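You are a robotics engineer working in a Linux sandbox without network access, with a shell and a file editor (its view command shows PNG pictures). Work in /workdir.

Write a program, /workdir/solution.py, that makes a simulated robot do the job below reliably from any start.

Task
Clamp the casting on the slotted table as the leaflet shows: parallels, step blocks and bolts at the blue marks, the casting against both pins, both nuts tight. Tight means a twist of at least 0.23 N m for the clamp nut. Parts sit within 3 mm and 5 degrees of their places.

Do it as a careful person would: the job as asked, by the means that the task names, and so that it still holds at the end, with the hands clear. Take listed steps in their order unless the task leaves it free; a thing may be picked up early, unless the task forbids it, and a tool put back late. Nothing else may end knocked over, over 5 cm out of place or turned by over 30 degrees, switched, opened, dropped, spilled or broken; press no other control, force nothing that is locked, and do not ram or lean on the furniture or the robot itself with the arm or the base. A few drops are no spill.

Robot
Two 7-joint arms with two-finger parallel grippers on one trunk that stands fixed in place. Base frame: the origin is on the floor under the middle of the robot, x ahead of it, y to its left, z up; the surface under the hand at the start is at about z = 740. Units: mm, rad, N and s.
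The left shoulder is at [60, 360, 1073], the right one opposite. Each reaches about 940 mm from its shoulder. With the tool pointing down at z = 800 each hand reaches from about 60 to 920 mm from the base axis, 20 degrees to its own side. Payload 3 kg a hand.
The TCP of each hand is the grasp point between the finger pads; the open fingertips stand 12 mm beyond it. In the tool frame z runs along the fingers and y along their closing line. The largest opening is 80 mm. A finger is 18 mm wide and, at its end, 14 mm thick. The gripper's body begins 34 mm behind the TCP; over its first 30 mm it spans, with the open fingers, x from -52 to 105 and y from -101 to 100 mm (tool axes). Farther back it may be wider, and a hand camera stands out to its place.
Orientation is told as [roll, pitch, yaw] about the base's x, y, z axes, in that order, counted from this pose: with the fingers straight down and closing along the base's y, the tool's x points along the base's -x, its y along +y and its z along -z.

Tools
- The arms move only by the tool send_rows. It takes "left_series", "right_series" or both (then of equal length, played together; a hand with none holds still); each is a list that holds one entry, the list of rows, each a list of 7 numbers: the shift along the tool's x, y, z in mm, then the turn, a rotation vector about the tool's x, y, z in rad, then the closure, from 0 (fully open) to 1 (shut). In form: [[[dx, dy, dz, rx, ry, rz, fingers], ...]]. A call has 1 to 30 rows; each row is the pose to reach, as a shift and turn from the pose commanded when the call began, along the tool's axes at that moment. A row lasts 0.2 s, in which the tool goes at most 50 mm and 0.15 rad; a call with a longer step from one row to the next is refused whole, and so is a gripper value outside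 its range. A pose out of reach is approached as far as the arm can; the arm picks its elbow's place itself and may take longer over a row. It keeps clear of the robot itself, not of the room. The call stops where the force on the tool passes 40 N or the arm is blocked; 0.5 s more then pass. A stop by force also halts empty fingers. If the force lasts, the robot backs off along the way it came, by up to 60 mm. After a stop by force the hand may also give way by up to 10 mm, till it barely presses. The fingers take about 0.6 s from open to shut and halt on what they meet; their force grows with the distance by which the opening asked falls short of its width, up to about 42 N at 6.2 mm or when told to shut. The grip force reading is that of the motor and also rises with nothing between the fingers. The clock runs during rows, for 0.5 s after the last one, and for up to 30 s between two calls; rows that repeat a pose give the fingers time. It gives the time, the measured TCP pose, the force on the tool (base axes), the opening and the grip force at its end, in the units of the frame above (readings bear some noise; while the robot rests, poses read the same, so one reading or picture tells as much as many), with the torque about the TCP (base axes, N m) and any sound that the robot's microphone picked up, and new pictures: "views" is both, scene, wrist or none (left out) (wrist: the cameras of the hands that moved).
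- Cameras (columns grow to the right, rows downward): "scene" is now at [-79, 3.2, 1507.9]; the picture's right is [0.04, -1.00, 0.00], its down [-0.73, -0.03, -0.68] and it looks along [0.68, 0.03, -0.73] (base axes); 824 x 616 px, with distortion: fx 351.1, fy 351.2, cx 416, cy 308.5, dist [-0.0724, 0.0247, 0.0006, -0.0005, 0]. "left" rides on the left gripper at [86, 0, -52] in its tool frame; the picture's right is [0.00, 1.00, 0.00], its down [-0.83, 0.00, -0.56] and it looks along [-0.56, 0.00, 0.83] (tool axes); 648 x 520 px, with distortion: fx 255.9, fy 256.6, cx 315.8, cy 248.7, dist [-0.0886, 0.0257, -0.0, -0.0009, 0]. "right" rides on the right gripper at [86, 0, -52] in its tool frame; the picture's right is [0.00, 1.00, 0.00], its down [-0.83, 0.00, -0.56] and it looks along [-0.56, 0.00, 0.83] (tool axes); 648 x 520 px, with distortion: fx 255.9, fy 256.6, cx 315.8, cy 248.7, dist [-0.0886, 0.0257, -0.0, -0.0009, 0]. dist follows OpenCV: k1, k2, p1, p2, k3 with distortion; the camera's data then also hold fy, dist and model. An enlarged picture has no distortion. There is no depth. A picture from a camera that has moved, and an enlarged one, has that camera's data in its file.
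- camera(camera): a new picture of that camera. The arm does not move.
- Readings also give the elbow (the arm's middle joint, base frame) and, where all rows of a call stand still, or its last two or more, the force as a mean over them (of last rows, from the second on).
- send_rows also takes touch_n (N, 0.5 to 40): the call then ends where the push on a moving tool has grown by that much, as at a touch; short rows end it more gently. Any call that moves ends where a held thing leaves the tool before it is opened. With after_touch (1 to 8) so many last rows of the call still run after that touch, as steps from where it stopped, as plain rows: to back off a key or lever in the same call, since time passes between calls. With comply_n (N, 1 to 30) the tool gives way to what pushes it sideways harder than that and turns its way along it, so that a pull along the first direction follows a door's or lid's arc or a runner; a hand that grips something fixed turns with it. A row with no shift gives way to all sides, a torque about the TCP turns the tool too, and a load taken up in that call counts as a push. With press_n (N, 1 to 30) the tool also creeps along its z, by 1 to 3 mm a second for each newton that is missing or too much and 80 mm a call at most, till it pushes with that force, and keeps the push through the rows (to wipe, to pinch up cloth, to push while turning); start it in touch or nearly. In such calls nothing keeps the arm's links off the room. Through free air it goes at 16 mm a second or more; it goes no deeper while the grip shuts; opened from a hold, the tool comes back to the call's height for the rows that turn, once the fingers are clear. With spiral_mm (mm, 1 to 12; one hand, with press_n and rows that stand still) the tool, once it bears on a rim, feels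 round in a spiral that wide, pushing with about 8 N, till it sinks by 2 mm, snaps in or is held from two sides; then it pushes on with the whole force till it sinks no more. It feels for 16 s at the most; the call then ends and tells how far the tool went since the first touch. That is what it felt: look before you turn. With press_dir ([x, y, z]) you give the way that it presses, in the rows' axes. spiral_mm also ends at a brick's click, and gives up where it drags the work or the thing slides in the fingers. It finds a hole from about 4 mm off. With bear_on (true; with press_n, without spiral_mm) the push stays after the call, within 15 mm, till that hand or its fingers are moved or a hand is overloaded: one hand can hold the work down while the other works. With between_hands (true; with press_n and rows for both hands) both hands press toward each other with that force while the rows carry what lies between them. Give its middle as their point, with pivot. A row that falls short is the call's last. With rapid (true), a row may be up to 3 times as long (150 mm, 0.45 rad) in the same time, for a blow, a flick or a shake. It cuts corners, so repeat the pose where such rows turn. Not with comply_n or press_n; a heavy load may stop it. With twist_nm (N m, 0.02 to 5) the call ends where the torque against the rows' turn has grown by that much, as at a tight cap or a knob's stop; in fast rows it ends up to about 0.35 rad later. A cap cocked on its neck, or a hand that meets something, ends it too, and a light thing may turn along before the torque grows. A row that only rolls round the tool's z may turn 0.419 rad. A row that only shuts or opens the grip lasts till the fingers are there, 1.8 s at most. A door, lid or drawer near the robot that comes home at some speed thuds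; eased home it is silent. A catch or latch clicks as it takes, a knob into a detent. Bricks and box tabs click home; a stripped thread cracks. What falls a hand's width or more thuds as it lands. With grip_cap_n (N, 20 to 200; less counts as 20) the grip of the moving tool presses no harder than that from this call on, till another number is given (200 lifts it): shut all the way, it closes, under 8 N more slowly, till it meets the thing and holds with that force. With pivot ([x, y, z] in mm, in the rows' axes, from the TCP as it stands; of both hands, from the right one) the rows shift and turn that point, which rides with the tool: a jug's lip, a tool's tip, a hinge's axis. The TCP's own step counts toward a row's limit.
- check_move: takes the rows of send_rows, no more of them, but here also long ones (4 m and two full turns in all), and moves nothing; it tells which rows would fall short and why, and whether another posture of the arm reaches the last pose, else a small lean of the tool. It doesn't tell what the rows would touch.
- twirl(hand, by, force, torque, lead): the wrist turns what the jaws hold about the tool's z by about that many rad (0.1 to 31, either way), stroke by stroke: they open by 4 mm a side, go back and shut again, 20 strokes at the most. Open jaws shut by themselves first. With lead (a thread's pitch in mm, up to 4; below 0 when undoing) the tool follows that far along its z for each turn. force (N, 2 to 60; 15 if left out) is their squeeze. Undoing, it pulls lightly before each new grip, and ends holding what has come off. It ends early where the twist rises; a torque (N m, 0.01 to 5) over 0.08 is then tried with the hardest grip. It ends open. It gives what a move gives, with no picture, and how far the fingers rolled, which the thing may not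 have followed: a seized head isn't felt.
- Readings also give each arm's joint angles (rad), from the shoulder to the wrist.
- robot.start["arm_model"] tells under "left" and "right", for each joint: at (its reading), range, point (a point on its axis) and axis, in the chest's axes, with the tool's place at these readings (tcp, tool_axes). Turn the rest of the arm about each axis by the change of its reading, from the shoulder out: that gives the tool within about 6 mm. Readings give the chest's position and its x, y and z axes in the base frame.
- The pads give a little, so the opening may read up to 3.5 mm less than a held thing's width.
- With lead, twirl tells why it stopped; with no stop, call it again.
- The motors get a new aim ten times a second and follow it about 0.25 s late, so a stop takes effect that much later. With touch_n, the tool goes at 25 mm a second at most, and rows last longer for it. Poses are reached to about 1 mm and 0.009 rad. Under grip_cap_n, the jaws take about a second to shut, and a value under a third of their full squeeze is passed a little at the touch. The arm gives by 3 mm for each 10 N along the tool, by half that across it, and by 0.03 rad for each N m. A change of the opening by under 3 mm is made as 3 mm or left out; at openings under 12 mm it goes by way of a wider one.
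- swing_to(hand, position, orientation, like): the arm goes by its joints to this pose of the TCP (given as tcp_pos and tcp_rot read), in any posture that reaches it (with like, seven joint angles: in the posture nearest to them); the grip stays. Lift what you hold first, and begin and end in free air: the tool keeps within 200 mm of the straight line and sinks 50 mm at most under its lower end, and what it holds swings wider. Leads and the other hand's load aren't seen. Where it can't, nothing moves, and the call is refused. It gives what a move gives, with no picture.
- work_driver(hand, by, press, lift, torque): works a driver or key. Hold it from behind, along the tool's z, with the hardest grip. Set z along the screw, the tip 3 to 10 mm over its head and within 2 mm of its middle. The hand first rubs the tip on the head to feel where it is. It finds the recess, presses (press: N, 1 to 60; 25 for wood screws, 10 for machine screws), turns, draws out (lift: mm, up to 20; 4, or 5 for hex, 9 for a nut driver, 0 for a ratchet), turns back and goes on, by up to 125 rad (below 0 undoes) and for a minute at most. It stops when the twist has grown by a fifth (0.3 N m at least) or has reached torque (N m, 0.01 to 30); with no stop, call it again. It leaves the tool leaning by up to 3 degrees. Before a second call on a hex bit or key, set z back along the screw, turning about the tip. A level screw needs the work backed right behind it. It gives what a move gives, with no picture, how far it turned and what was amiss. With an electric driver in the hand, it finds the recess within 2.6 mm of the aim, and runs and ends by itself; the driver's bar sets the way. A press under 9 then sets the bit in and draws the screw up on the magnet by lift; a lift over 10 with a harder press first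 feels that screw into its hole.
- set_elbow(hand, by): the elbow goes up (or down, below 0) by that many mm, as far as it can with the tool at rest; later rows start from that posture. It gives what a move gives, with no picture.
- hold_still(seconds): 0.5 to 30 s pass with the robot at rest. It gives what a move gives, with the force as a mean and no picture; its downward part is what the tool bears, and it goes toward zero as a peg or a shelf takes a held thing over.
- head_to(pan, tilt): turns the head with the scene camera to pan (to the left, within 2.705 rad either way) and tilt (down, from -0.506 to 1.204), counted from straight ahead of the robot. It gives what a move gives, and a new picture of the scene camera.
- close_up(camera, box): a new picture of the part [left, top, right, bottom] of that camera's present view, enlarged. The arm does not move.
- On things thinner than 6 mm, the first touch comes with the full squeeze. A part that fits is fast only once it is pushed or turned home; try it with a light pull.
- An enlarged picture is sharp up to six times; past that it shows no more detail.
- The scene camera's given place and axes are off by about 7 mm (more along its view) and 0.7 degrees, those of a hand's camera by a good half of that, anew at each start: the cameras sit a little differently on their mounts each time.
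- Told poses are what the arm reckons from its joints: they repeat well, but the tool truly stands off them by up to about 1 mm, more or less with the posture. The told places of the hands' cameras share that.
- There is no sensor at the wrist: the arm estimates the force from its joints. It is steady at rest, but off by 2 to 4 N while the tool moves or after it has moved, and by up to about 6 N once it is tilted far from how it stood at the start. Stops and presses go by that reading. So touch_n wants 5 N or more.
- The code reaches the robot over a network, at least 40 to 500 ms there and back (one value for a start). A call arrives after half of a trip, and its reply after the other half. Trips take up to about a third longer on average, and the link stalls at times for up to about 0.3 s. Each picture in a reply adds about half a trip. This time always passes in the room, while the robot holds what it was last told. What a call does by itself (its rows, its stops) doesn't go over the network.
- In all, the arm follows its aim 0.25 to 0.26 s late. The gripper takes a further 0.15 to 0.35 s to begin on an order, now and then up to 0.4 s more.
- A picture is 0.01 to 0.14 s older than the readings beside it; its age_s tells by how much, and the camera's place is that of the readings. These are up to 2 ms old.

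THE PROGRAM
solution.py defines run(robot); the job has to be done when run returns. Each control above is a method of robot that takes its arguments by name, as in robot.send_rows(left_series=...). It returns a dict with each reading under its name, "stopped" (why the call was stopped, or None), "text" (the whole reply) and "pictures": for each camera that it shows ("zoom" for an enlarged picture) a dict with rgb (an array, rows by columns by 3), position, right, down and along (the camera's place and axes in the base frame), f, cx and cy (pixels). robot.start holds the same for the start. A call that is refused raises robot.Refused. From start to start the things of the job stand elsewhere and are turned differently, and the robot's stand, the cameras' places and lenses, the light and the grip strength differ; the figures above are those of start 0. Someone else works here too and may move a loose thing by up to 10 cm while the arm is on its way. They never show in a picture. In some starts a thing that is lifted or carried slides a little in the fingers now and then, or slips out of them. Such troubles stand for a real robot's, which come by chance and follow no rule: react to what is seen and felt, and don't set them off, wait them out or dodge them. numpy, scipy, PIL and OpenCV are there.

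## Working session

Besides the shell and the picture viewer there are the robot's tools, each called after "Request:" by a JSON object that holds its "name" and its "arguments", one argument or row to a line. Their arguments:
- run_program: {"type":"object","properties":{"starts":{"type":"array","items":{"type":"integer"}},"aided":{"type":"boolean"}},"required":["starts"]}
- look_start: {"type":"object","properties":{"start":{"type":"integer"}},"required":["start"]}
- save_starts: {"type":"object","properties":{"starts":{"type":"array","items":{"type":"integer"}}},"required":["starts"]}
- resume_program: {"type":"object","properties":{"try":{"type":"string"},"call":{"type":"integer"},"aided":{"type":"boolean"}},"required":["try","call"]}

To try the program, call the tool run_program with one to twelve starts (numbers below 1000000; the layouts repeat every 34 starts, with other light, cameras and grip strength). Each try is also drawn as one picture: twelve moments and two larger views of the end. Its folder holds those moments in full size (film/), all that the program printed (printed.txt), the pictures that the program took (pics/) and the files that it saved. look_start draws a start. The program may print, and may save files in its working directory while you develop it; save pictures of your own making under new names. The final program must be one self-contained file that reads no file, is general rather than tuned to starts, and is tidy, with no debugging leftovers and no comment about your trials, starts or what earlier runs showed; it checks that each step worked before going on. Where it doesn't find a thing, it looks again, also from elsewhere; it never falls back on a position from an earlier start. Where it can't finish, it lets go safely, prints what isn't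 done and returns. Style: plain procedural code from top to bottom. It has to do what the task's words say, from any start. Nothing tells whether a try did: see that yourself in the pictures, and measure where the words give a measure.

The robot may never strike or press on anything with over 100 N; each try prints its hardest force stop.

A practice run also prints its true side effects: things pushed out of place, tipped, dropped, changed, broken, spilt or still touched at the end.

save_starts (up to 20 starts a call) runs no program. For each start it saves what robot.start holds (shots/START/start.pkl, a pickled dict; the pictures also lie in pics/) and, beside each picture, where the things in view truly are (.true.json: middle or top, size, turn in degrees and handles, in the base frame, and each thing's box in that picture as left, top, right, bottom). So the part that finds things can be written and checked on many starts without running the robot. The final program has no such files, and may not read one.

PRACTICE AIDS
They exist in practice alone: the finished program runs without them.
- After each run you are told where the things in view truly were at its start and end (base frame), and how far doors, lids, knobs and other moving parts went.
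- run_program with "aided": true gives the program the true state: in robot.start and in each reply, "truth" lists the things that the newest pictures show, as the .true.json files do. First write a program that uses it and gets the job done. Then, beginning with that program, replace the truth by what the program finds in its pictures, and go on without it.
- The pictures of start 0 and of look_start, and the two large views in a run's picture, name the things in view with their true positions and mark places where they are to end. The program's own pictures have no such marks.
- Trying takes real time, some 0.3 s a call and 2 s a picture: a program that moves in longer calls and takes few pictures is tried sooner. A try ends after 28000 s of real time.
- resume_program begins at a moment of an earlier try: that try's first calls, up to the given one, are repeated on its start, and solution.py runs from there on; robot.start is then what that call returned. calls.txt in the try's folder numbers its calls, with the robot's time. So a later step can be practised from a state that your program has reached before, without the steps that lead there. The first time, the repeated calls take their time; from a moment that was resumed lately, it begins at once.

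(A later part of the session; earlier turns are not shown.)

```bash
cd /workdir && wc -l src/* && cat build.sh lg.sh && ./lg.sh 023_start47 220 | head -200
```

```text
  199 src/10_shapes.py
  229 src/20_vision.py
  333 src/25_find.py
  294 src/30_motion.py
  196 src/40_plan.py
  665 src/50_job.py
 1916 total
#!/bin/bash
cd /workdir; cat src/*.py > solution.py; [ "$1" = final ] || cat dev.py >> solution.py; python3 -c "import solution"
#!/bin/bash
sed 's/^\[\([0-9]*\) [0-9]*s\]/\1/' /workdir/runs/$1/dev.txt | cut -c1-${2:-170} | grep -v measure_table
28 leaflet (array([248.,  26., -32.]), np.float64(11.0), np.float64(12.544870440177386))
28 == survey [ 567.9 -279.9  742. ] 0
34 stock v11 21.8s parallel0.90 washer0.85 pin0.82 strap0.80 nut0.79 parallel0.76 bolt0.71 block0.68 washer0.50 
34 == survey [567.9 320.1 742. ] 0
42 stock v13 7.3s washer0.88 block0.87 pin0.81 strap0.80 casting0.78 bolt0.72 nut0.63 
42 ==== STEP back parallel
50 stock v15 0.4s parallel0.91 parallel0.78 | parallel err [ 0.4  0.3 -0. ] tilt 0.0/0 dyaw -0.0
51 plan parallel 1.7s right cost 5.0 w 10 open 22 at [-0.  0. 15.] lean 0/0
54   pick_up v17 parallel 0.94 err [0.4 0.2 0. ] tilt 0.2/0 dyaw 0.1
61   hold v18 0.6s 0.85 moved [-0.5 -0.7 -0.7] [-0.1 -0.4  0.1] err [0.5 0.1 0.2] tilt 0.8/1 dyaw -0.5
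66   lower 0.4
69   sits v19 back parallel True 0.85 [-0.5  0.3  0. ] 0.3 true [-1. -0.  0.] 0 tilt 0
69 ==== STEP front parallel
77 stock v20 0.5s strap0.80 parallel0.78 block0.76 | parallel err [ 0.9 -0.2 -0. ] tilt 0.0/0 dyaw -0.6
78 plan parallel 1.6s right cost 7.0 w 76 open 80 at [ 0.  0. 15.] lean 0/0
81   pick_up v22 parallel 0.95 err [ 0.4 -0.2  0.3] tilt 0.7/0 dyaw -0.7
88   hold v23 0.7s 0.88 moved [ 0.2 -0.1  0.1] [ 0.1 -0.4 -0.1] err [ 0.3 -0.3  0.5] tilt 0.3/0 dyaw -0.4
94   lower 0.4
97   sits v24 front parallel True 0.93 [1.  0.1 0.1] 0.3 true [-0.   0.2  0. ] 0 tilt 0
97 ==== STEP right pin
105 stock v25 0.6s pin0.89 | pin err [0.4 0.1 0.1] tilt 0.0/0 dyaw -33.3
106 plan pin 1.7s right cost 4.1 w 14 open 26 at [ 0.   0.  32.9] lean 0/0
109   pick_up v27 pin 0.88 err [ 0.6 -0.1  0.2] tilt 0.3/0 dyaw -33.4
116   hold v28 0.5s 0.79 moved [-1.  -0.6  0.1] [-0.   0.2 -0. ] err [ 1.3 -0.6  0.5] tilt 0.4/0 dyaw -33.7
123   lower 0.2
126   sits v29 right pin True 0.84 [ 0.4  0.1 -0. ] 0.0 true [ 0.1 -0.2  0. ] -42 tilt 0
126 ==== STEP left pin
134 stock v30 0.5s pin0.86 bolt0.78 | pin err [-0.1  0.   0.1] tilt 0.0/0 dyaw -11.1
135 plan pin 1.0s left cost 5.1 w 14 open 26 at [ 0.   0.  44.9] lean 0/0
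138   pick_up v32 pin 0.88 err [0.4 0.  0.1] tilt 0.2/0 dyaw -11.1
145   hold v33 0.5s 0.85 moved [-0.1  0.2  0.1] [-0.   0.3  0. ] err [ 0.7 -0.5  0.8] tilt 0.4/1 dyaw -11.4
152   lower -0.3
155   sits v34 left pin True 0.83 [ 0.5 -0.1 -0. ] 0.1 true [0.7 0.2 0. ] -5 tilt 0
155 ==== STEP casting
163 stock v35 0.6s casting0.88 | casting err [ 0.6 -0.6  0.3] tilt 0.0/0 dyaw 0.1
164 plan casting 1.7s left cost 3.8 w 52 open 64 at [-0.   0.  16.2] lean 0/0
167   pick_up v37 casting 0.89 err [ 1.  -0.7  0.1] tilt 0.6/0 dyaw 0.2
174   hold v38 1.4s 0.83 moved [-0.1 -0.  -0.6] [-0.2 -0.  -0.2] err [-0.1 -1.2  0.3] tilt 0.4/0 dyaw 0.2
179   lower 0.6
185   sits v39 casting True 0.82 [1.4 1.  0. ] 0.3 true [ 1.4  1.7 -0.6] -1 tilt 0
185 ==== STEP left bolt
193 stock v40 0.6s strap0.78 bolt0.79 | bolt err [ 0.2 -0.3 -0.5] tilt 0.0/0 dyaw -4.5
194 plan bolt 2.0s left cost 5.0 w 10 open 22 at [ 0.   0.  80.5] lean 0/0
197   pick_up v42 bolt 0.80 err [ 0.3 -0.1 -0.3] tilt 0.2/0 dyaw -3.9
204   hold v43 1.0s 0.73 moved [0.  0.7 8.9] [ 0.1  0.1 -0. ] err [-0.6  0.9  0.9] tilt 0.3/0 dyaw -7.5
210   lower 1.4
234 STOP send_rows stopped in row 14 (left hand): the held thing left the tool; the commanded pose is now the measured one
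234 # Mishap: the bolt slipped out.
235 == survey [541.9  72.4 740. ]
241 stock v44 0.4s washer0.74 nut0.79 bolt0.71 block0.76 washer0.50 washer0.80 block0.88 strap0.78 nut0.72 
241 == inspect
247   sits v46 casting True 0.87 [ 1.3  1.1 -0. ] 0.2 true [ 1.4  1.7 -0.6] -1 tilt 0
247 stock v46 0.2s washer0.74 strap0.80 nut0.79 bolt0.71 block0.90 washer0.50 
247   on table bolt 3s None
247 ==== STEP left bolt
255 stock v48 1.3s washer0.72 strap0.71 bolt0.83 | bolt err [ 0.8 -0.1 -0.5] tilt 0.0/0 dyaw 19.4
256 plan bolt 2.4s right cost 5.2 w 10 open 22 at [ 0.   0.  80.5] lean 0/0
259   pick_up v50 bolt 0.72 err [ 0.9 -0.2 -0.5] tilt 0.5/0 dyaw 19.3
266   hold v51 0.9s 0.68 moved [-0.6 -0.3 -0. ] [-0.2  0.1 -0. ] err [2.  0.5 0.1] tilt 0.3/1 dyaw 17.6
273   lower -0.3
286   sits v52 left bolt True 0.51 [ 0.5 -0.4  0. ] 0.2 true [-17.1  -0.6 -26.5] 9 tilt 103
286 ==== STEP right bolt
288 == survey [ 568.1 -279.8  742. ] 0
294 stock v53 0.7s washer0.85 strap0.79 nut0.79 block0.75 
294 == survey [483.1  20.2 742. ] 0
300 stock v55 0.4s washer0.75 block0.77 washer0.80 block0.88 nut0.53 
300 == survey [568.1 320.2 742. ] 0
308 stock v57 1.1s washer0.88 block0.87 strap0.80 nut0.62 
308 == inspect
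314   sits v59 left bolt False 0.32 [ 0.5 -0.4  0. ] 0.2 true [-17.1  -0.6 -26.5] 9 tilt 103
320   sits v61 left bolt False 0.40 [ 0.5 -0.4  0. ] 0.2 true [-17.1  -0.6 -26.5] 9 tilt 103
320 # The left bolt seems to be out of its place.
320   sits v59 casting True 0.87 [ 1.1  1.1 -0. ] 0.1 true [ 1.4  1.7 -0.6] -1 tilt 0
320 stock v59 0.6s washer0.75 strap0.79 nut0.79 block0.91 
320   on table bolt 2s None
320 == survey [698.1  20.3 742. ] 0
326 stock v63 0.6s washer0.71 strap0.79 block0.92 block0.83 bolt0.45 
332 stock v65 1.3s  | bolt err [-41.1 -13.6  31.9] tilt 13.8/90 dyaw -1.8
332 == survey [ 568.1 -529.7  742. ] 0
340 stock v67 1.0s washer0.71 strap0.82 block0.92 
340 == survey [568.1 570.3 742. ] 0
348 stock v69 0.2s washer0.78 strap0.80 nut0.62 
348 == survey [ 368.1 -229.7  742. ] 0
356 stock v71 1.2s washer0.81 strap0.75 nut0.88 block0.77 
356 == survey [368.1 270.3 742. ] 0
364 stock v73 0.5s nut0.88 washer0.82 block0.82 strap0.74 nut0.84 
364 == survey [ 568.1 -279.7  742. ] 50
372 stock v75 0.6s washer0.84 strap0.77 nut0.86 block0.75 
372 == survey [483.1  20.3 742. ] 50
378 stock v77 0.5s nut0.86 washer0.79 block0.53 strap0.74 nut0.84 
378 == survey [568.1 320.3 742. ] 50
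386 stock v79 1.1s washer0.89 block0.88 strap0.84 nut0.51 
386 == inspect
392   sits v81 casting True 0.86 [ 1.5  1.  -0.3] 0.1 true [ 1.4  1.7 -0.6] -1 tilt 0
392 stock v81 0.6s washer0.84 block0.75 
392   on table bolt 3s None
392   on table nut 4s None
392 == survey [698.   20.4 742. ] 50
398 stock v83 0.7s washer0.84 block0.94 washer0.89 block0.85 
398 == survey [ 568.  -529.6  742. ] 50
406 stock v85 2.2s washer0.76 strap0.73 nut0.86 block0.94 bolt0.54 
412 stock v87 1.8s bolt0.45 | bolt err [ 392.  -727.2  -22.4] tilt 93.6/103 dyaw -18.2
412 plan bolt 0.1s None
412 plan bolt 0.1s None
412 plan bolt 0.1s None
412 plan bolt 0.1s None
412 plan bolt 0.1s None
412 plan bolt 0.1s None
412 plan bolt 0.1s None
412 plan bolt 0.1s None
412 plan bolt 0.1s None
412 plan bolt 0.1s None
412 # Mishap: no way to get hold of the bolt.
413 == survey [ 800. -500.  740.]
419 stock v89 1.6s strap0.73 bolt0.47 
419 == inspect
425   sits v91 casting True 0.78 [1.1 1.1 0. ] 0.3 true [ 1.4  1.7 -0.6] -1 tilt 0
425 stock v91 1.0s block0.94 block0.75 
425   on table bolt 2s None
425   on table nut 4s None
425 ==== STEP left bolt
433 stock v93 1.6s bolt0.43 | bolt err [ 392.1 -727.4  -22.5] tilt 93.4/103 dyaw -18.5
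433 plan bolt 0.1s None
433 plan bolt 0.1s None
433 plan bolt 0.1s None
433 plan bolt 0.1s None
433 plan bolt 0.1s None
433 plan bolt 0.1s None
433 plan bolt 0.1s None
433 plan bolt 0.1s None
433 plan bolt 0.1s None
433 plan bolt 0.1s None
433 # Mishap: no way to get hold of the bolt.
434 == survey [ 800. -500.  740.]
440 stock v95 1.6s strap0.73 bolt0.47 
440 == inspect
446   sits v97 casting True 0.82 [ 1.3  1.1 -0.1] 0.2 true [ 1.4  1.7 -0.6] -1 tilt 0
446 stock v97 0.3s block0.94 block0.79 
446   on table bolt 3s None
446   on table nut 5s None
446 ==== STEP left bolt
454 stock v99 1.7s bolt0.41 | bolt err [ 392.1 -727.1  -22.4] tilt 93.6/103 dyaw -18.3
454 plan bolt 0.1s None
454 plan bolt 0.1s None
454 plan bolt 0.1s None
454 plan bolt 0.1s None
454 plan bolt 0.1s None
454 plan bolt 0.1s None
454 plan bolt 0.1s None
454 plan bolt 0.1s None
454 plan bolt 0.1s None
454 plan bolt 0.1s None
454 # Mishap: no way to get hold of the bolt.
455 == survey [ 800. -500.  740.]
461 stock v101 1.7s strap0.73 bolt0.48 
461 == inspect
467   sits v103 casting True 0.84 [ 1.4  1.2 -0.1] 0.2 true [ 1.4  1.7 -0.6] -1 tilt 0
467 stock v103 0.6s block0.94 block0.82 
467   on table bolt 3s ('0.67', 'err [-0.1  0.7 -0.3] tilt 89.7/90 dyaw 1.8')
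467   on table nut 5s None
467 ==== STEP left bolt
475 stock v105 0.6s bolt0.64 | bolt err [-0.7  1.6  3.8] tilt 90.5/90 dyaw 1.1
475 plan bolt 0.5s None
475 plan bolt 0.4s None
475 plan bolt 0.4s None
475 plan bolt 0.4s None
476 plan bolt 3.6s left cost 26.6 w 9 open 29 at [-0.4  8.3  4.3] lean 29/30
479   pick_up v107 bolt 0.50 err [0.2 1.7 3.8] tilt 90.3/90 dyaw 1.0
484 # Mishap: the fingers did not close on the bolt.
485 == survey [485.6  60.9 740. ]
491 stock v108 0.3s washer0.76 nut0.91 washer0.80 block0.92 nut0.86 bolt0.64 
491 == inspect
497   sits v110 casting True 0.87 [ 1.2  1.2 -0. ] 0.3 true [ 1.4  1.7 -0.6] -1 tilt 0
497 stock v110 0.2s washer0.76 strap0.73 nut0.91 block0.91 bolt0.64 
497   on table bolt 2s None
497 ==== STEP left bolt
505 stock v112 0.5s bolt0.64 | bolt err [-0.2 -0.1  0.4] tilt 89.8/90 dyaw 2.0
505 plan bolt 0.5s None
505 plan bolt 0.4s None
505 plan bolt 0.4s None
505 plan bolt 0.4s None
506 plan bolt 3.6s left cost 26.2 w 9 open 29 at [-0.2  8.5  6.5] lean 25/25
509   pick_up v114 bolt 0.68 err [-0.3 -0.3  0.4] tilt 90.0/90 dyaw 2.7
514 # Mishap: the fingers did not close on the bolt.
514 # Giving up: too many mishaps.
518 # Not done: the left bolt is not in its place; the right bolt is not in its place; the right step block is not in its place; the left step block is not in its place; the left strap is not in its place; the right stra
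518 END 982.2 cpu 128.757836076 MB 369
```

```bash
cd /workdir && cat src/50_job.py
```

```text
# ---------------------------------------------------------------- keeping track of the bench

def centre_of(part):
    return apply(part.pose, SHAPES[part.kind].centre)


def add_part(kind, pose, grade):
    job.parts.append(Record(kind=kind, pose=pose, grade=grade, step=None, tight=None))


def forget(part):
    job.parts = [other for other in job.parts if other is not part]


def loose_parts():
    return [part for part in job.parts if not part.step]


def missing_kinds(grade=0.55):
    """A kind for each part that has not been seen this well."""
    sure = [part.kind for part in job.parts if part.step or part.grade > grade]
    return [kind for kind in SHAPES for _ in range(2 - (kind == "casting") - sure.count(kind))]


def in_full_view(part, view):
    points, eye = apply(part.pose, SHAPES[part.kind].points), view.camera[:3, 3]
    clear = in_picture(view, project(view, points))
    for shape, pose, margin in in_the_way(view, table_and_parts(part)):
        clear &= ~hidden_by(shape, apply(inv(pose), points), apply(inv(pose), eye), margin)
    return clear.mean() > 0.65


def take_stock(views, focus=None):
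    """Bring the list of loose parts up to date with these views; a doubtful part may prove to be of another kind."""
    for view in views:
        mark_foreground(view)
    for part in loose_parts():
        if part is not focus and not all(in_full_view(part, view) for view in views):
            continue
        others = table_and_parts(part)
        spots = centre_of(part)[:2] + np.mgrid[-15:15.1:2.5, -15:15.1:2.5].reshape(2, -1).T
        if part is focus:
            offers = [(part.kind, *search_part(part.kind, views, spots, others, [part.pose]))]
        else:
            offers = [(part.kind, *fit_part(part.kind, part.pose, views, others))]
        if offers[0][2] < 0.75:
            offers += [(kind, *search_part(kind, views, spots, others)) for kind in dict.fromkeys(missing_kinds())]
        kind, pose, grade = max(offers, key=lambda offer: offer[2] + 0.05 * (offer[0] == part.kind))
        part.kind, part.pose, part.grade = kind, settled(kind, pose, views[-1]), grade
        if grade < 0.4:
            forget(part)
    for kind, pose, grade in find_parts(views, missing_kinds(0.72), parts_about()):
        add_part(kind, settled(kind, pose, views[-1]), grade)


def survey(point, swing=0):
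    """Take stock of a wide piece of the bench, once it is known where the tray on that side is."""
    hand, side = nearer_hand(point), "left" if point[1] > job.table[1, 3] else "right"
    views = look_at(hand, point, 440, 260, [(swing - 15 * HANDS[hand], 82), (swing + 20 * HANDS[hand], 58)])
    note_bench(views)
    find_tray(side, views)
    if side in job.trays:
        take_stock(views)


def beside_table(x, y):
    return job.table[:3, 3] + [x - 15, y, -30]


def get_bearings():
    """Find the table, calibrate the hand cameras on it, then find the leaflet, the trays and the parts."""
    for hand in HANDS:
        park(hand)
    for pan, tilt in ((0.0, 0.82), (0.25, 0.9), (-0.25, 0.75)):
        table, score = table_from_marks(make_view(command("head_to", pan=pan, tilt=tilt)["pictures"]["scene"], "scene"))
        if score < 0.15:
            continue
        job.table = table
        views = [view for hand in HANDS
                 for view in look_at(hand, table[:3, 3], 250, 115, [(0, 45), (-55, 60), (55, 60)])]
        if calibrate_cameras(views):
            break
    else:
        raise Trouble("the slotted table was not found")
    learn_mat_colour(views)
    for hand in reversed(HANDS):
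        if job.leaflet is None:
            find_leaflet(look_at(hand, beside_table(245, 0), 520, 300, [(0, 55)])[0])
        for swing in (0, 35, -35):
            if hand not in job.trays:
                survey(beside_table(0, 300 * HANDS[hand]), swing)


def nearer_hand(point):
    return min(HANDS, key=lambda hand: norm(point - job.shoulders[hand]) - 60 * (hand == job.working))


def look_closely(part):
    hand = nearer_hand(centre_of(part))
    return look_at(hand, centre_of(part), 210, 85, [(40 * HANDS[hand], 52), (-30 * HANDS[hand], 66)])


def find_loose_part(kind, side):
    """A part of this kind, seen from close by: one that lies on the table, or else one from this side of it."""
    places = ((0, 300), (-85, 0), (0, -300), (0, 0), (130, 0), (0, 550), (0, -550), (-200, 250), (-200, -250))
    looks = [(x, y * side, swing) for swing in (0, 50) for x, y in places]
    for _ in range(30):
        offers = [part for part in loose_parts() if part.kind == kind]
        if offers:
            part = max(offers, key=lambda part: on_table(centre_of(part)) + min(part.grade, 0.6)
                       + 0.1 * np.tanh(side * (part.pose[1, 3] - job.table[1, 3]) / 200))
            point = centre_of(part)
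            take_stock(look_closely(part), part)
            for part in loose_parts():
                if part.kind == kind and norm(centre_of(part) - point) < 20:
                    return part
        elif looks:
            x, y, swing = looks.pop(0)
            if x or y:
                survey(beside_table(x, y), swing)
            else:
                inspect_table(swing)
    raise Trouble(f"no {kind} was found")


# ---------------------------------------------------------------- taking and setting down

def in_slot(part):
    return part.kind == "bolt" and on_table(part.pose[:3, 3]) and part.pose[2, 2] > 0.95 and part.pose[2, 3] < job.table[2, 3] - 10


def pick_up(part, plan):
    """Check from above that the part is still there, take it and lift it."""
    hand, shape, others = plan.hand, SHAPES[part.kind], table_and_parts(part)
    set_fingers(hand, plan.opening)
    travel(hand, shift(z=45) @ part.pose @ plan.tool)
    view = picture_of(hand, centre_of(part), shape.radius + 20)
    pose, share = fit_shape(shape, part.pose, [view], (2, 1.5, 1, 1), (1, 1, 0.5, 1, 1, 1.5),
                            others=lambda view: in_the_way(view, others))
    if share < 0.35:
        raise Trouble(f"the {part.kind} is not where it was")
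    part.pose = settled(part.kind, pose, view)
    job.failed_grips.append(part.pose @ plan.tool)
    for height, step in ((24, 10), (12, 4), (0, 2.5)):
        if feel(hand, shift(z=height) @ part.pose @ plan.tool, step, 8):
            raise Trouble(f"the fingers met something at the {part.kind}")
    set_fingers(hand, 0)
    if not -3.8 < opening_of(hand) - plan.width < 1.5:
        set_fingers(hand, plan.opening)
        raise Trouble(f"the fingers did not close on the {part.kind}")
    job.held, job.grip, job.hold = part, plan, inv(plan.tool)
    if not in_slot(part) and feel(hand, shift(z=25) @ tool_of(hand), 3.0, 15):
        let_go(hand)
        raise Trouble(f"the {part.kind} did not come free")
    job.failed_grips.clear()


def measure_hold(view):
    """Find how the held part sits in the fingers; it may have slid since it was taken."""
    shape, axes = SHAPES[job.held.kind], view.tool[:3, :3]
    tilted = [view.tool @ turn("y", tilt) @ job.hold for tilt in np.arange(-30, 30.1, 2)]
    slides = np.mgrid[-12:12.1:0.8, -0.8:0.9:0.8, -8:16.1:0.8].reshape(3, -1).T @ axes.T
    fingers = in_the_way(view, margin=0.3)
    starts = [view.tool @ job.hold]
    starts += likely_poses(shape, starts, slides, view, fingers, 2) + likely_poses(shape, tilted, slides, view, fingers, 8)
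    fits = [fit_shape(shape, start, [view], reaches, (0.7, 0.5, 0.7, 0.5, 1.5, 0.5), axes, lambda _: fingers)
            for start in starts for reaches in ((1.2, 1, 0.7, 0.5), (3, 2, 1.2, 0.7, 0.5))]
    changes = np.minimum([misplacement(job.held.kind, pose, starts[0]) for pose, _ in fits], (4, 5))
    pose, share = fits[np.argmax([share for _, share in fits] - changes @ [0.025, 0.03])]
    if share < 0.4:
        raise Trouble(f"the {job.held.kind} cannot be made out in the fingers")
    job.hold = inv(view.tool) @ pose
    view.load = [(shape, pose)]
    return share


def measure_table(views):
    """The motion that takes the table from where it is reckoned to be to where these views show it."""
    others = parts_about()
    table, share = fit_shape(TABLE, job.table, views, (2.5, 2, 1.5, 1, 0.7), (1.5, 1.5, 1, 0.3, 0.3, 0.5),
                             others=lambda view: in_the_way(view, others))
    if share < 0.35:
        raise Trouble("the table is not where it was")
    return table @ inv(job.table)


def held_pose(hand):
    return tool_of(hand) @ job.hold


def carry(hand, pose, step=5.0, touch=8.0):
    """Move the held part straight to a pose; tells whether it met something."""
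    return feel(hand, pose @ inv(job.hold), step, touch)


def line_up(hand, pose):
    """Bring the held part exactly to a pose in free air."""
    for height in (3.0, 1.5, 0.5, 0.0):
        if carry(hand, shift(z=height) @ pose):
            raise Trouble(f"the {job.held.kind} met something")
        if height < 2 and norm((held_pose(hand) - pose)[:2, 3]) < 0.2:
            break


def lower(hand, goal, step=0.7, touch=6.0):
    """Lower the held part till it touches; gives its height above the goal."""
    carry(hand, shift(z=-touch) @ goal, step, touch)
    return held_pose(hand)[2, 3] - goal[2, 3]


def let_go(hand, gap=4.0):
    """Open the fingers by so much on each side of the held part."""
    job.held.pose = held_pose(hand)
    job.held = None
    set_fingers(hand, job.grip.width + 2 * gap)


def hover_over(hand, goal, height):
    """Hold the part above its goal, and give the goal as the hand's camera shows it."""
    travel(hand, shift(z=height) @ goal @ inv(job.hold))
    view = picture_of(hand, apply(goal, SHAPES[job.held.kind].centre) + [0, 0, height / 2], 55)
    measure_hold(view)
    return measure_table([view]) @ goal, view


def set_down(hand, goal, gap=4.0):
    """Stand the held part on what is under its goal."""
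    line_up(hand, shift(z=3) @ goal)
    if lower(hand, goal) > 3:
        raise Trouble(f"something is under the {job.held.kind}")
    let_go(hand, gap)


def stop_over(part):
    """Take a part to a free spot, where it is out of the way and nearer to upright."""
    plan = plan_stopover(part)
    pick_up(part, plan)
    travel(plan.hand, shift(z=20) @ plan.goal @ inv(job.hold))
    measure_hold(picture_of(plan.hand, apply(held_pose(plan.hand), SHAPES[part.kind].centre), 50))
    set_down(plan.hand, plan.goal)
    rise(plan.hand, 45)


def put_aside(hand):
    """Stand the held part on a free spot, the way up that it was to go."""
    part, heights = job.held, grown(height_map(furniture() + parts_about()), 2)
    attitude = pose_of(axes=job.grip.goal[:3, :3])
    foot = apply(attitude, SHAPES[part.kind].corners)[:, 2].min()
    goals = [shift(*spot) @ turn("z", yaw) @ shift(z=-foot) @ attitude for spot in free_spots(part) for yaw in range(0, 360, 30)]
    for goal in sorted(goals, key=lambda goal: strain(hand, goal @ inv(job.hold))):
        tool = goal @ inv(job.hold)
        if headroom(heights, apply(tool, hand_points(job.grip.width + 19))) > -8 and within_reach(hand, [tool]):
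            travel(hand, shift(z=35) @ tool)
            break
    lower(hand, shift(z=-200) @ held_pose(hand), 2.0)
    let_go(hand)


# ---------------------------------------------------------------- seeing whether parts sit in their places

def misplacement(kind, pose, goal):
    """How far a part is from its goal, in mm and degrees."""
    shape = SHAPES[kind]
    poses = np.array(lookalikes(kind, pose))
    turns = angle_between(poses[:, :3, 2], goal[:3, 2])
    if kind not in ROUND:
        turns = np.maximum(turns, angle_between(poses[:, :3, 0], goal[:3, 0]))
    return norm(apply(pose, shape.centre) - apply(goal, shape.centre)), turns.min()


def sits_in_place(part, step, views, slack=0.0):
    """Measure a part near a step's place against the table as the same views show it, and judge it."""
    shape, others, local = SHAPES[part.kind], table_and_parts(part), measure_table(views)
    seated = min(lookalikes(part.kind, local @ job.table @ step.pose), key=lambda pose: norm(pose - part.pose))
    turned = [turned_about(seated, apply(seated, shape.centre), turn("z", yaw))
              for yaw in ([0] if part.kind in ROUND else range(-12, 13, 3))]
    shifts = np.mgrid[-12:12.1, -12:12.1, 0:1].reshape(3, -1).T
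    starts = [seated] + likely_poses(shape, turned, shifts, views[0], in_the_way(views[0], others), 3)
    fits = [fit_shape(shape, start, views, reaches, (2, 2, 0.2, 0.3, 0.3, 3), others=lambda view: in_the_way(view, others))
            for start in starts for reaches in ((3, 2, 1.5, 1, 0.7), (1, 1, 0.7))]
    pose, share = max(fits, key=lambda fit: fit[1] - 0.015 * min(misplacement(part.kind, fit[0], seated)[0], 5))
    if share < 0.4:
        return False
    part.pose = inv(local) @ pose
    distance, angle = misplacement(part.kind, pose, seated)
    return distance < LIMITS.get(part.kind, 2.2) + slack and angle < 3.2 + 2 * slack


def check_placed(hand, part, step):
    """Rise from a part that was let go, and see whether it sits in its place."""
    rise(hand, 45)
    return sits_in_place(part, step, [picture_of(hand, centre_of(part), 60)])


def lying_on(step):
    """The parts that have to come off, the topmost last, before a step can be done again."""
    above = [part for part in job.parts if part.step and part.kind == NEXT_LAYER.get(step.kind)
             and part.step.pose[1, 3] * step.pose[1, 3] >= 0]
    return above + [higher for part in above for higher in lying_on(part.step)]


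def look_at_table(swing):
    """Views of the whole table. If it has moved, what is on it has moved along, and it is looked at again."""
    for _ in range(2):
        views = look_at(job.working, job.table[:3, 3] + 20 * UP, 290, 150, [(swing - 35, 55), (swing + 35, 55)])
        others = parts_about()
        fits = [fit_shape(TABLE, start, views, reaches, (8, 8, 0.01, 0.01, 0.01, 3),
                          others=lambda view: in_the_way(view, others))
                for start in (job.table, table_from_marks(views[0])[0]) if start is not None
                for reaches in ((2, 1.5, 1), (10, 6, 4, 2, 1.5, 1))]
        table, share = max(fits, key=lambda fit: fit[1])
        if share < 0.4:
            break
        for part in job.parts:
            if on_table(centre_of(part)):
                part.pose = table @ inv(job.table) @ part.pose
        moved, job.table = norm((table - job.table)[:3, 3]), table
        if moved < 15:
            break
    return views


def inspect_table(swing=0):
    """Look the table over: has a part left its place, has a lost one fallen on it?"""
    views = look_at_table(swing)
    for part in [part for part in job.parts if part.step]:
        above = lying_on(part.step)
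        if above and part.kind not in ("casting", "block", "strap"):
            continue
        if not (sits_in_place(part, part.step, views, 0.5) or sits_in_place(part, part.step, look_closely(part), 0.5)):
            print(f"The {part.step.name} seems to be out of its place.")
            if all(other.kind != "nut" for other in [part] + above):
                part.step, part.grade = None, 0.5
    take_stock(views)
    for kind in dict.fromkeys(missing_kinds()):
        if found := find_on_table(kind, views):
            add_part(kind, *found)


# ---------------------------------------------------------------- putting each kind of part in its place

def feel_into_place(hand, goal, mouth):
    """Start the held part into a hole, or over a bolt, that it meets at the height of mouth above the goal."""
    line_up(hand, shift(z=mouth + 2) @ goal)
    if carry(hand, shift(z=mouth - 7) @ goal, 0.5, 6.0):
        down = -tool_of(hand)[2, :3]
        command("send_rows", **rows_for(hand, [tool_of(hand)] * 5), press_n=8, spiral_mm=2.5, press_dir=down.tolist())
        goal = shift(*(held_pose(hand) - goal)[:2, 3]) @ goal
    return goal


def place_block(hand, goal, step):
    set_down(hand, hover_over(hand, goal, 14)[0])


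def place_parallel(hand, goal, step):
    """Opening fingers spring wide, so beside the other parallel it is set down short and pushed into place."""
    part, inward = job.held, -job.table[:3, 0] * np.sign(step.pose[0, 3])
    goal, _ = hover_over(hand, goal, 14)
    if job.grip.width > 12 or not any(other.step for other in job.parts):
        return set_down(hand, goal)
    set_down(hand, shift(*-8 * inward) @ goal, 2.0)
    distance = (goal - part.pose)[:3, 3] @ inward
    gap = (opening_of(hand) - 10) / 2
    start = tool_of(hand)
    for reach in (distance - 1, distance + gap, distance):
        feel(hand, shift(*reach * inward) @ start, 1.0, 8)
    part.pose = shift(*distance * inward) @ part.pose


def place_pin(hand, goal, step):
    goal, _ = hover_over(hand, goal, 26)
    if lower(hand, feel_into_place(hand, goal, 12), 1.0, 11.0) > 2.5:
        raise Trouble("the pin does not go into its hole")
    let_go(hand)


def place_casting(hand, goal, step):
    """Set the casting down just short of the pins, then push it against them with the near finger."""
    forward = job.table[:3, 0]
    set_down(hand, shift(*-1.2 * forward) @ hover_over(hand, goal, 24)[0])
    start = tool_of(hand)
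    if not feel(hand, shift(*14 * forward) @ start, 0.5, 6):
        raise Trouble("the casting does not come up against the pins")
    move(hand, shift(*forward) @ start)


def enter_slot(hand, goal, step):
    """Feel the table's top with the held bolt's head, then slide the head into the slot from the front."""
    forward, outward = job.table[:3, 0], job.table[:3, 1] * np.sign(step.pose[1, 3])
    on_top = shift(*(-55 * forward + 22 * outward + 19 * UP))
    goal, _ = hover_over(hand, on_top @ goal, 12)
    line_up(hand, shift(z=2.5) @ goal)
    height = lower(hand, goal, 0.4)
    if abs(height) > 2.5:
        raise Trouble("the bolt does not meet the table's top")
    goal = shift(z=height + 0.75) @ inv(on_top) @ goal
    mouth = shift(*-84 * forward) @ goal
    carry(hand, shift(z=6) @ held_pose(hand))
    carry(hand, shift(z=25) @ mouth)
    for side, up in ((0, 0), (0, 0.5), (0, -0.5), (0.6, 0), (-0.6, 0)):
        offset = shift(*(side * outward + up * UP))
        line_up(hand, offset @ mouth)
        if not carry(hand, shift(*18 * forward) @ offset @ mouth, 1.0, 7.0) and not carry(hand, offset @ goal, 3.0, 14.0):
            return
        carry(hand, offset @ mouth, 3.0, 20.0)
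    raise Trouble("the bolt does not go into its slot")


def place_bolt(hand, goal, step):
    """Slide the bolt to its mark, from the front or from where it stands in its slot."""
    forward = job.table[:3, 0]
    if in_slot(job.held):
        carry(hand, shift(*forward * ((goal - job.held.pose)[:3, 3] @ forward)) @ held_pose(hand), 2.0, 14.0)
    else:
        enter_slot(hand, goal, step)
    let_go(hand)


def over_bolt(hand, goal):
    """Look at the bolt past the held part; gives the goal as seen, and the way from there to the bolt's top."""
    bolt = min((part for part in job.parts if part.kind == "bolt" and part.step), key=lambda part: norm(centre_of(part) - goal[:3, 3]))
    mouth = apply(bolt.pose, [0, 0, 87])[2] - goal[2, 3]
    tool = goal @ inv(job.hold)
    overhang = np.max((apply(goal, SHAPES[job.held.kind].corners) - centre_of(bolt)) @ tool[:3, 0])
    aside = shift(*-unit(tool[:3, 0] * [1, 1, 0]) * max(0.0, overhang - 10))
    seen, view = hover_over(hand, aside @ goal, mouth + 14)
    local = seen @ inv(aside @ goal)
    others = table_and_parts(bolt)
    pose, share = fit_shape(SHAPES["bolt"], local @ bolt.pose, [view], (3, 2, 1.5, 1, 0.7, 0.5), (1.5, 0.7, 0.1, 0.3, 0.3, 0.1),
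                            job.table[:3, :3], lambda view: in_the_way(view, others))
    if share < 0.25:
        raise Trouble("the bolt is not where it was")
    goal = local @ goal
    return goal, np.r_[(apply(pose, [0, 0, 87]) - goal[:3, 3])[:2], mouth]


def place_strap(hand, goal, step):
    goal, top = over_bolt(hand, goal)
    forward = job.table[:3, 0]
    if lower(hand, feel_into_place(hand, shift(*forward * (top @ forward)) @ goal, top[2]), 1.0) > 2.5:
        raise Trouble("the strap does not go down over the bolt")
    let_go(hand)


def place_washer(hand, goal, step):
    """The fingertips reach below the washer, so it is let go before they touch the strap."""
    goal, top = over_bolt(hand, goal)
    goal = feel_into_place(hand, shift(*top[:2]) @ goal, top[2])
    if carry(hand, shift(z=3.5) @ goal, 1.0, 6.0) and held_pose(hand)[2, 3] > goal[2, 3] + 6:
        raise Trouble("the washer does not go down over the bolt")
    let_go(hand)


def place_nut(hand, goal, step):
    """Set the nut on its bolt, turn it back a little, then forward, and try it with a light pull."""
    goal, top = over_bolt(hand, goal)
    line_up(hand, shift(*top + 2 * UP) @ goal)
    if abs(lower(hand, shift(*top) @ goal, 0.5) + 0.8) > 2.5:
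        raise Trouble("the nut does not meet the bolt's top")
    start, axis = tool_of(hand), held_pose(hand)[:3, 3]
    follow(hand, [turned_about(start, axis, turn("z", angle)) for angle in range(6, 61, 6)])
    follow(hand, [shift(z=-PITCH * angle / 360) @ turned_about(start, axis, turn("z", 60 - angle))
                  for angle in range(6, 181, 6)], twist_nm=0.7)
    start = tool_of(hand)
    if not feel(hand, shift(z=9) @ start, 0.5, 7):
        raise Trouble("the nut has not caught the thread")
    move(hand, start)
    nut = job.held
    let_go(hand)
    nut.pose = shift(*top[:2] / 2, top[2] - PITCH / 2) @ goal


def stroke(hand, nut, start, angle, **options):
    """Grip a nut anew with the hardest grip and turn it by an angle; tells whether the hand was stopped.

    The open hand makes the first degrees, so that the wrist's own friction does not count as twist.
    """
    move(hand, start @ turn("z", -5))
    move(hand, start)
    set_fingers(hand, 0)
    if not 24 < opening_of(hand) < 30:
        set_fingers(hand, 38)
        forget(nut)
        raise Trouble("the nut is not on its bolt")
    stopped = roll(hand, angle, 12, **options)
    set_fingers(hand, 38)
    roll(hand, -angle_between(tool_of(hand)[:3, 0], start[:3, 0]), 22)
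    return stopped


def gap_under(nut):
    """How far a nut is seen to stand above its seat."""
    views, others = look_closely(nut), table_and_parts(nut)
    seat = measure_table(views) @ job.table @ nut.step.pose
    fits = [fit_shape(SHAPES["nut"], shift(z=height) @ seat, views, (2, 1.5, 1, 0.7), (1.5, 1.5, 2, 0.3, 0.3, 0.1),
                      others=lambda view: in_the_way(view, others)) for height in (0, 2, 4, 6, 8)]
    pose, share = max(fits, key=lambda fit: fit[1])
    if share < 0.4:
        forget(nut)
        raise Trouble("the nut is not on its bolt")
    return max(0.0, pose[2, 3] - seat[2, 3])


def tighten(nut):
    """Run a nut down and on till the hardest grip slips on it; then see that it stands the twist and is down.

    The arm's reading of the twist is too unsteady to find the seat by, so the turns are counted.
    """
    hand, seat = job.working, np.r_[nut.pose[:2, 3], (job.table @ nut.step.pose)[2, 3]]
    start = shift(*seat + 18 * UP) @ turn("z", bearing(seat - job.shoulders[hand]) - 45 * HANDS[hand] + 85) @ POINTING_DOWN
    set_fingers(hand, 38)
    if norm(tool_of(hand)[:3, 3] - start[:3, 3]) > 15:
        travel(hand, shift(z=28) @ start)
        if feel(hand, start, 2.5, 8):
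            raise Trouble("the fingers met something at the nut")
    angle = (nut.pose[2, 3] - seat[2] + BOLT_PLAY) / PITCH * 360
    strokes = int(angle / 172) + 1
    for _ in range(strokes):
        stroke(hand, nut, start, angle / strokes)
    twisted = any(stroke(hand, nut, start, 90, twist_nm=TWIST) for _ in range(4))
    rise(hand, 45)
    nut.pose[2, 3] = seat[2] + gap_under(nut)
    if nut.pose[2, 3] > seat[2] + 1.2:
        raise Trouble("the nut is not down on its washer")
    nut.tight = twisted


# ---------------------------------------------------------------- the job

# The leaflet's steps: a kind of part, its place on the table, and how it gets there.
STEPS = [Record(kind=kind, name=name, pose=pose, place=place) for kind, name, pose, place in (
    ("parallel", "back parallel", shift(14.3) @ turn("z", 90), place_parallel),
    ("parallel", "front parallel", shift(-14.3) @ turn("z", 90), place_parallel),
    ("pin", "right pin", shift(33, -30, -12), place_pin),
    ("pin", "left pin", shift(33, 30, -12), place_pin),
    ("casting", "casting", shift(0, 0, 18) @ turn("z", 90), place_casting),
    ("bolt", "left bolt", shift(0, 60, -19), place_bolt),
    ("bolt", "right bolt", shift(0, -60, -19), place_bolt),
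    ("block", "right step block", shift(-12, -99), place_block),
    ("block", "left step block", shift(-12, 99), place_block),
    ("strap", "left strap", shift(0, 69, 42) @ turn("z", 90), place_strap),
    ("strap", "right strap", shift(0, -69, 42) @ turn("z", -90), place_strap),
    ("washer", "right washer", shift(0, -60, 55), place_washer),
    ("washer", "left washer", shift(0, 60, 55), place_washer),
    ("nut", "right nut", shift(0, -60, 60), place_nut),     # first: its twist draws the casting toward the pins
    ("nut", "left nut", shift(0, 60, 60), place_nut))]
NEXT_LAYER = {"parallel": "casting", "pin": "casting", "casting": "strap", "bolt": "strap", "block": "strap",
              "strap": "washer", "washer": "nut"}
LIMITS = {"bolt": 1.7, "washer": 3.0, "nut": 3.0}       # the bolt sets the place of strap, washer and nut


def do_step(step):
    """Bring a part to a step's place; one that lies badly is first put down in a better way."""
    park(job.working)
    part = find_loose_part(step.kind, np.sign(step.pose[1, 3]) or -1)
    goal = job.table @ step.pose
    distance, angle = misplacement(part.kind, part.pose, goal)
    if step.kind == "nut" and distance < 9 and angle < 4:
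        part.step, part.pose = step, shift(z=max(0.0, part.pose[2, 3] - goal[2, 3])) @ goal
    elif step.kind != "casting" and distance < 4 and angle < 5 and sits_in_place(part, step, look_closely(part)):
        part.step = step
    else:
        spare = shift(z=2.5 * (step.kind == "washer"))
        plan = plan_move(part, lookalikes(step.kind, spare @ goal), final=True)
        if plan is None:
            return stop_over(part)
        pick_up(part, plan)
        step.place(plan.hand, inv(spare) @ plan.goal, step)
        if step.kind != "nut" and not check_placed(plan.hand, part, step):
            raise Trouble(f"the {step.name} does not sit in its place")
        part.step = step


def steps_left():
    return [step for step in STEPS if not any(part.step is step for part in job.parts)]


def slack_nuts():
    return [part for part in job.parts if part.kind == "nut" and part.step and part.tight is None]


def go_on():
    """Do the next thing: tighten a nut, clear what is in the next step's way, or take that step."""
    if slack_nuts():
        return tighten(slack_nuts()[0])
    step = steps_left()[0]
    for part in lying_on(step):
        part.step, part.grade = None, 0.6
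    strays = [part for part in loose_parts() if on_table(centre_of(part)) and not in_slot(part)]
    if [part.kind for part in strays] in ([], [step.kind]):
        return do_step(step)
    part = max(strays, key=lambda part: centre_of(part)[2])
    take_stock(look_closely(part), part)
    if any(part is other for other in job.parts):
        stop_over(part)


def release():
    """Put down what the working hand holds, and get it clear."""
    hand = job.working
    if job.held and not feel(hand, shift(z=30) @ tool_of(hand), 3.0, 15):
        put_aside(hand)
    elif job.held:
        let_go(hand)
    rise(hand, 45)


def work():
    """Go through the steps. After a mishap, see how things lie now and carry on from there."""
    mishap, failures, inspected = None, 0, False
    for _ in range(70):
        try:
            if mishap is not None:
                release()
                survey(np.r_[np.clip(mishap[:2], (450, -500), (800, 500)), BENCH_Z])
                inspect_table()
                mishap = None
            elif steps_left() or slack_nuts():
                go_on()
                failures, inspected = 0, False
            elif inspected:
                return
            else:
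                inspect_table()
                inspected = True
        except Trouble as trouble:
            print(f"Mishap: {trouble}.")
            mishap, failures = tool_of(job.working)[:3, 3], failures + 1
            if failures == 5:
                break
    raise Trouble("too many mishaps")


def begin(robot):
    start = robot.start
    job.robot, job.readings, job.working = robot, start, "right"
    job.closure = {hand: 0.0 for hand in HANDS}
    job.table = job.leaflet = job.held = None
    job.bench = np.zeros(MAP_SIZE, np.uint8)
    job.parts, job.failed_grips = [], []
    job.trays, job.mount_error, job.mat_colour, job.wood_colour = {}, {}, {}, {}
    chest = pose_of(start["chest position"], np.transpose(start["chest axes"]))
    job.shoulders = {hand: apply(chest, start["arm_model"][hand]["point"][1]) for hand in HANDS}
    job.mounts = {hand: inv(tool_of(hand)) @ make_view(start["pictures"][hand], hand).told for hand in HANDS}


def run(robot):
    begin(robot)
    try:
        get_bearings()
        work()
    except Trouble as trouble:
        print(f"Giving up: {trouble}.")
    try:
        release()
        park(job.working)
    except Trouble as trouble:
        print(f"The hand is not clear: {trouble}.")
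    undone = [f"the {step.name} is not in its place" for step in steps_left()]
    undone += [f"the {part.step.name} may not be tight" for part in job.parts
               if part.kind == "nut" and part.step and not part.tight]
    print("Not done: " + "; ".join(undone) + "." if undone else "The casting is clamped.")
```

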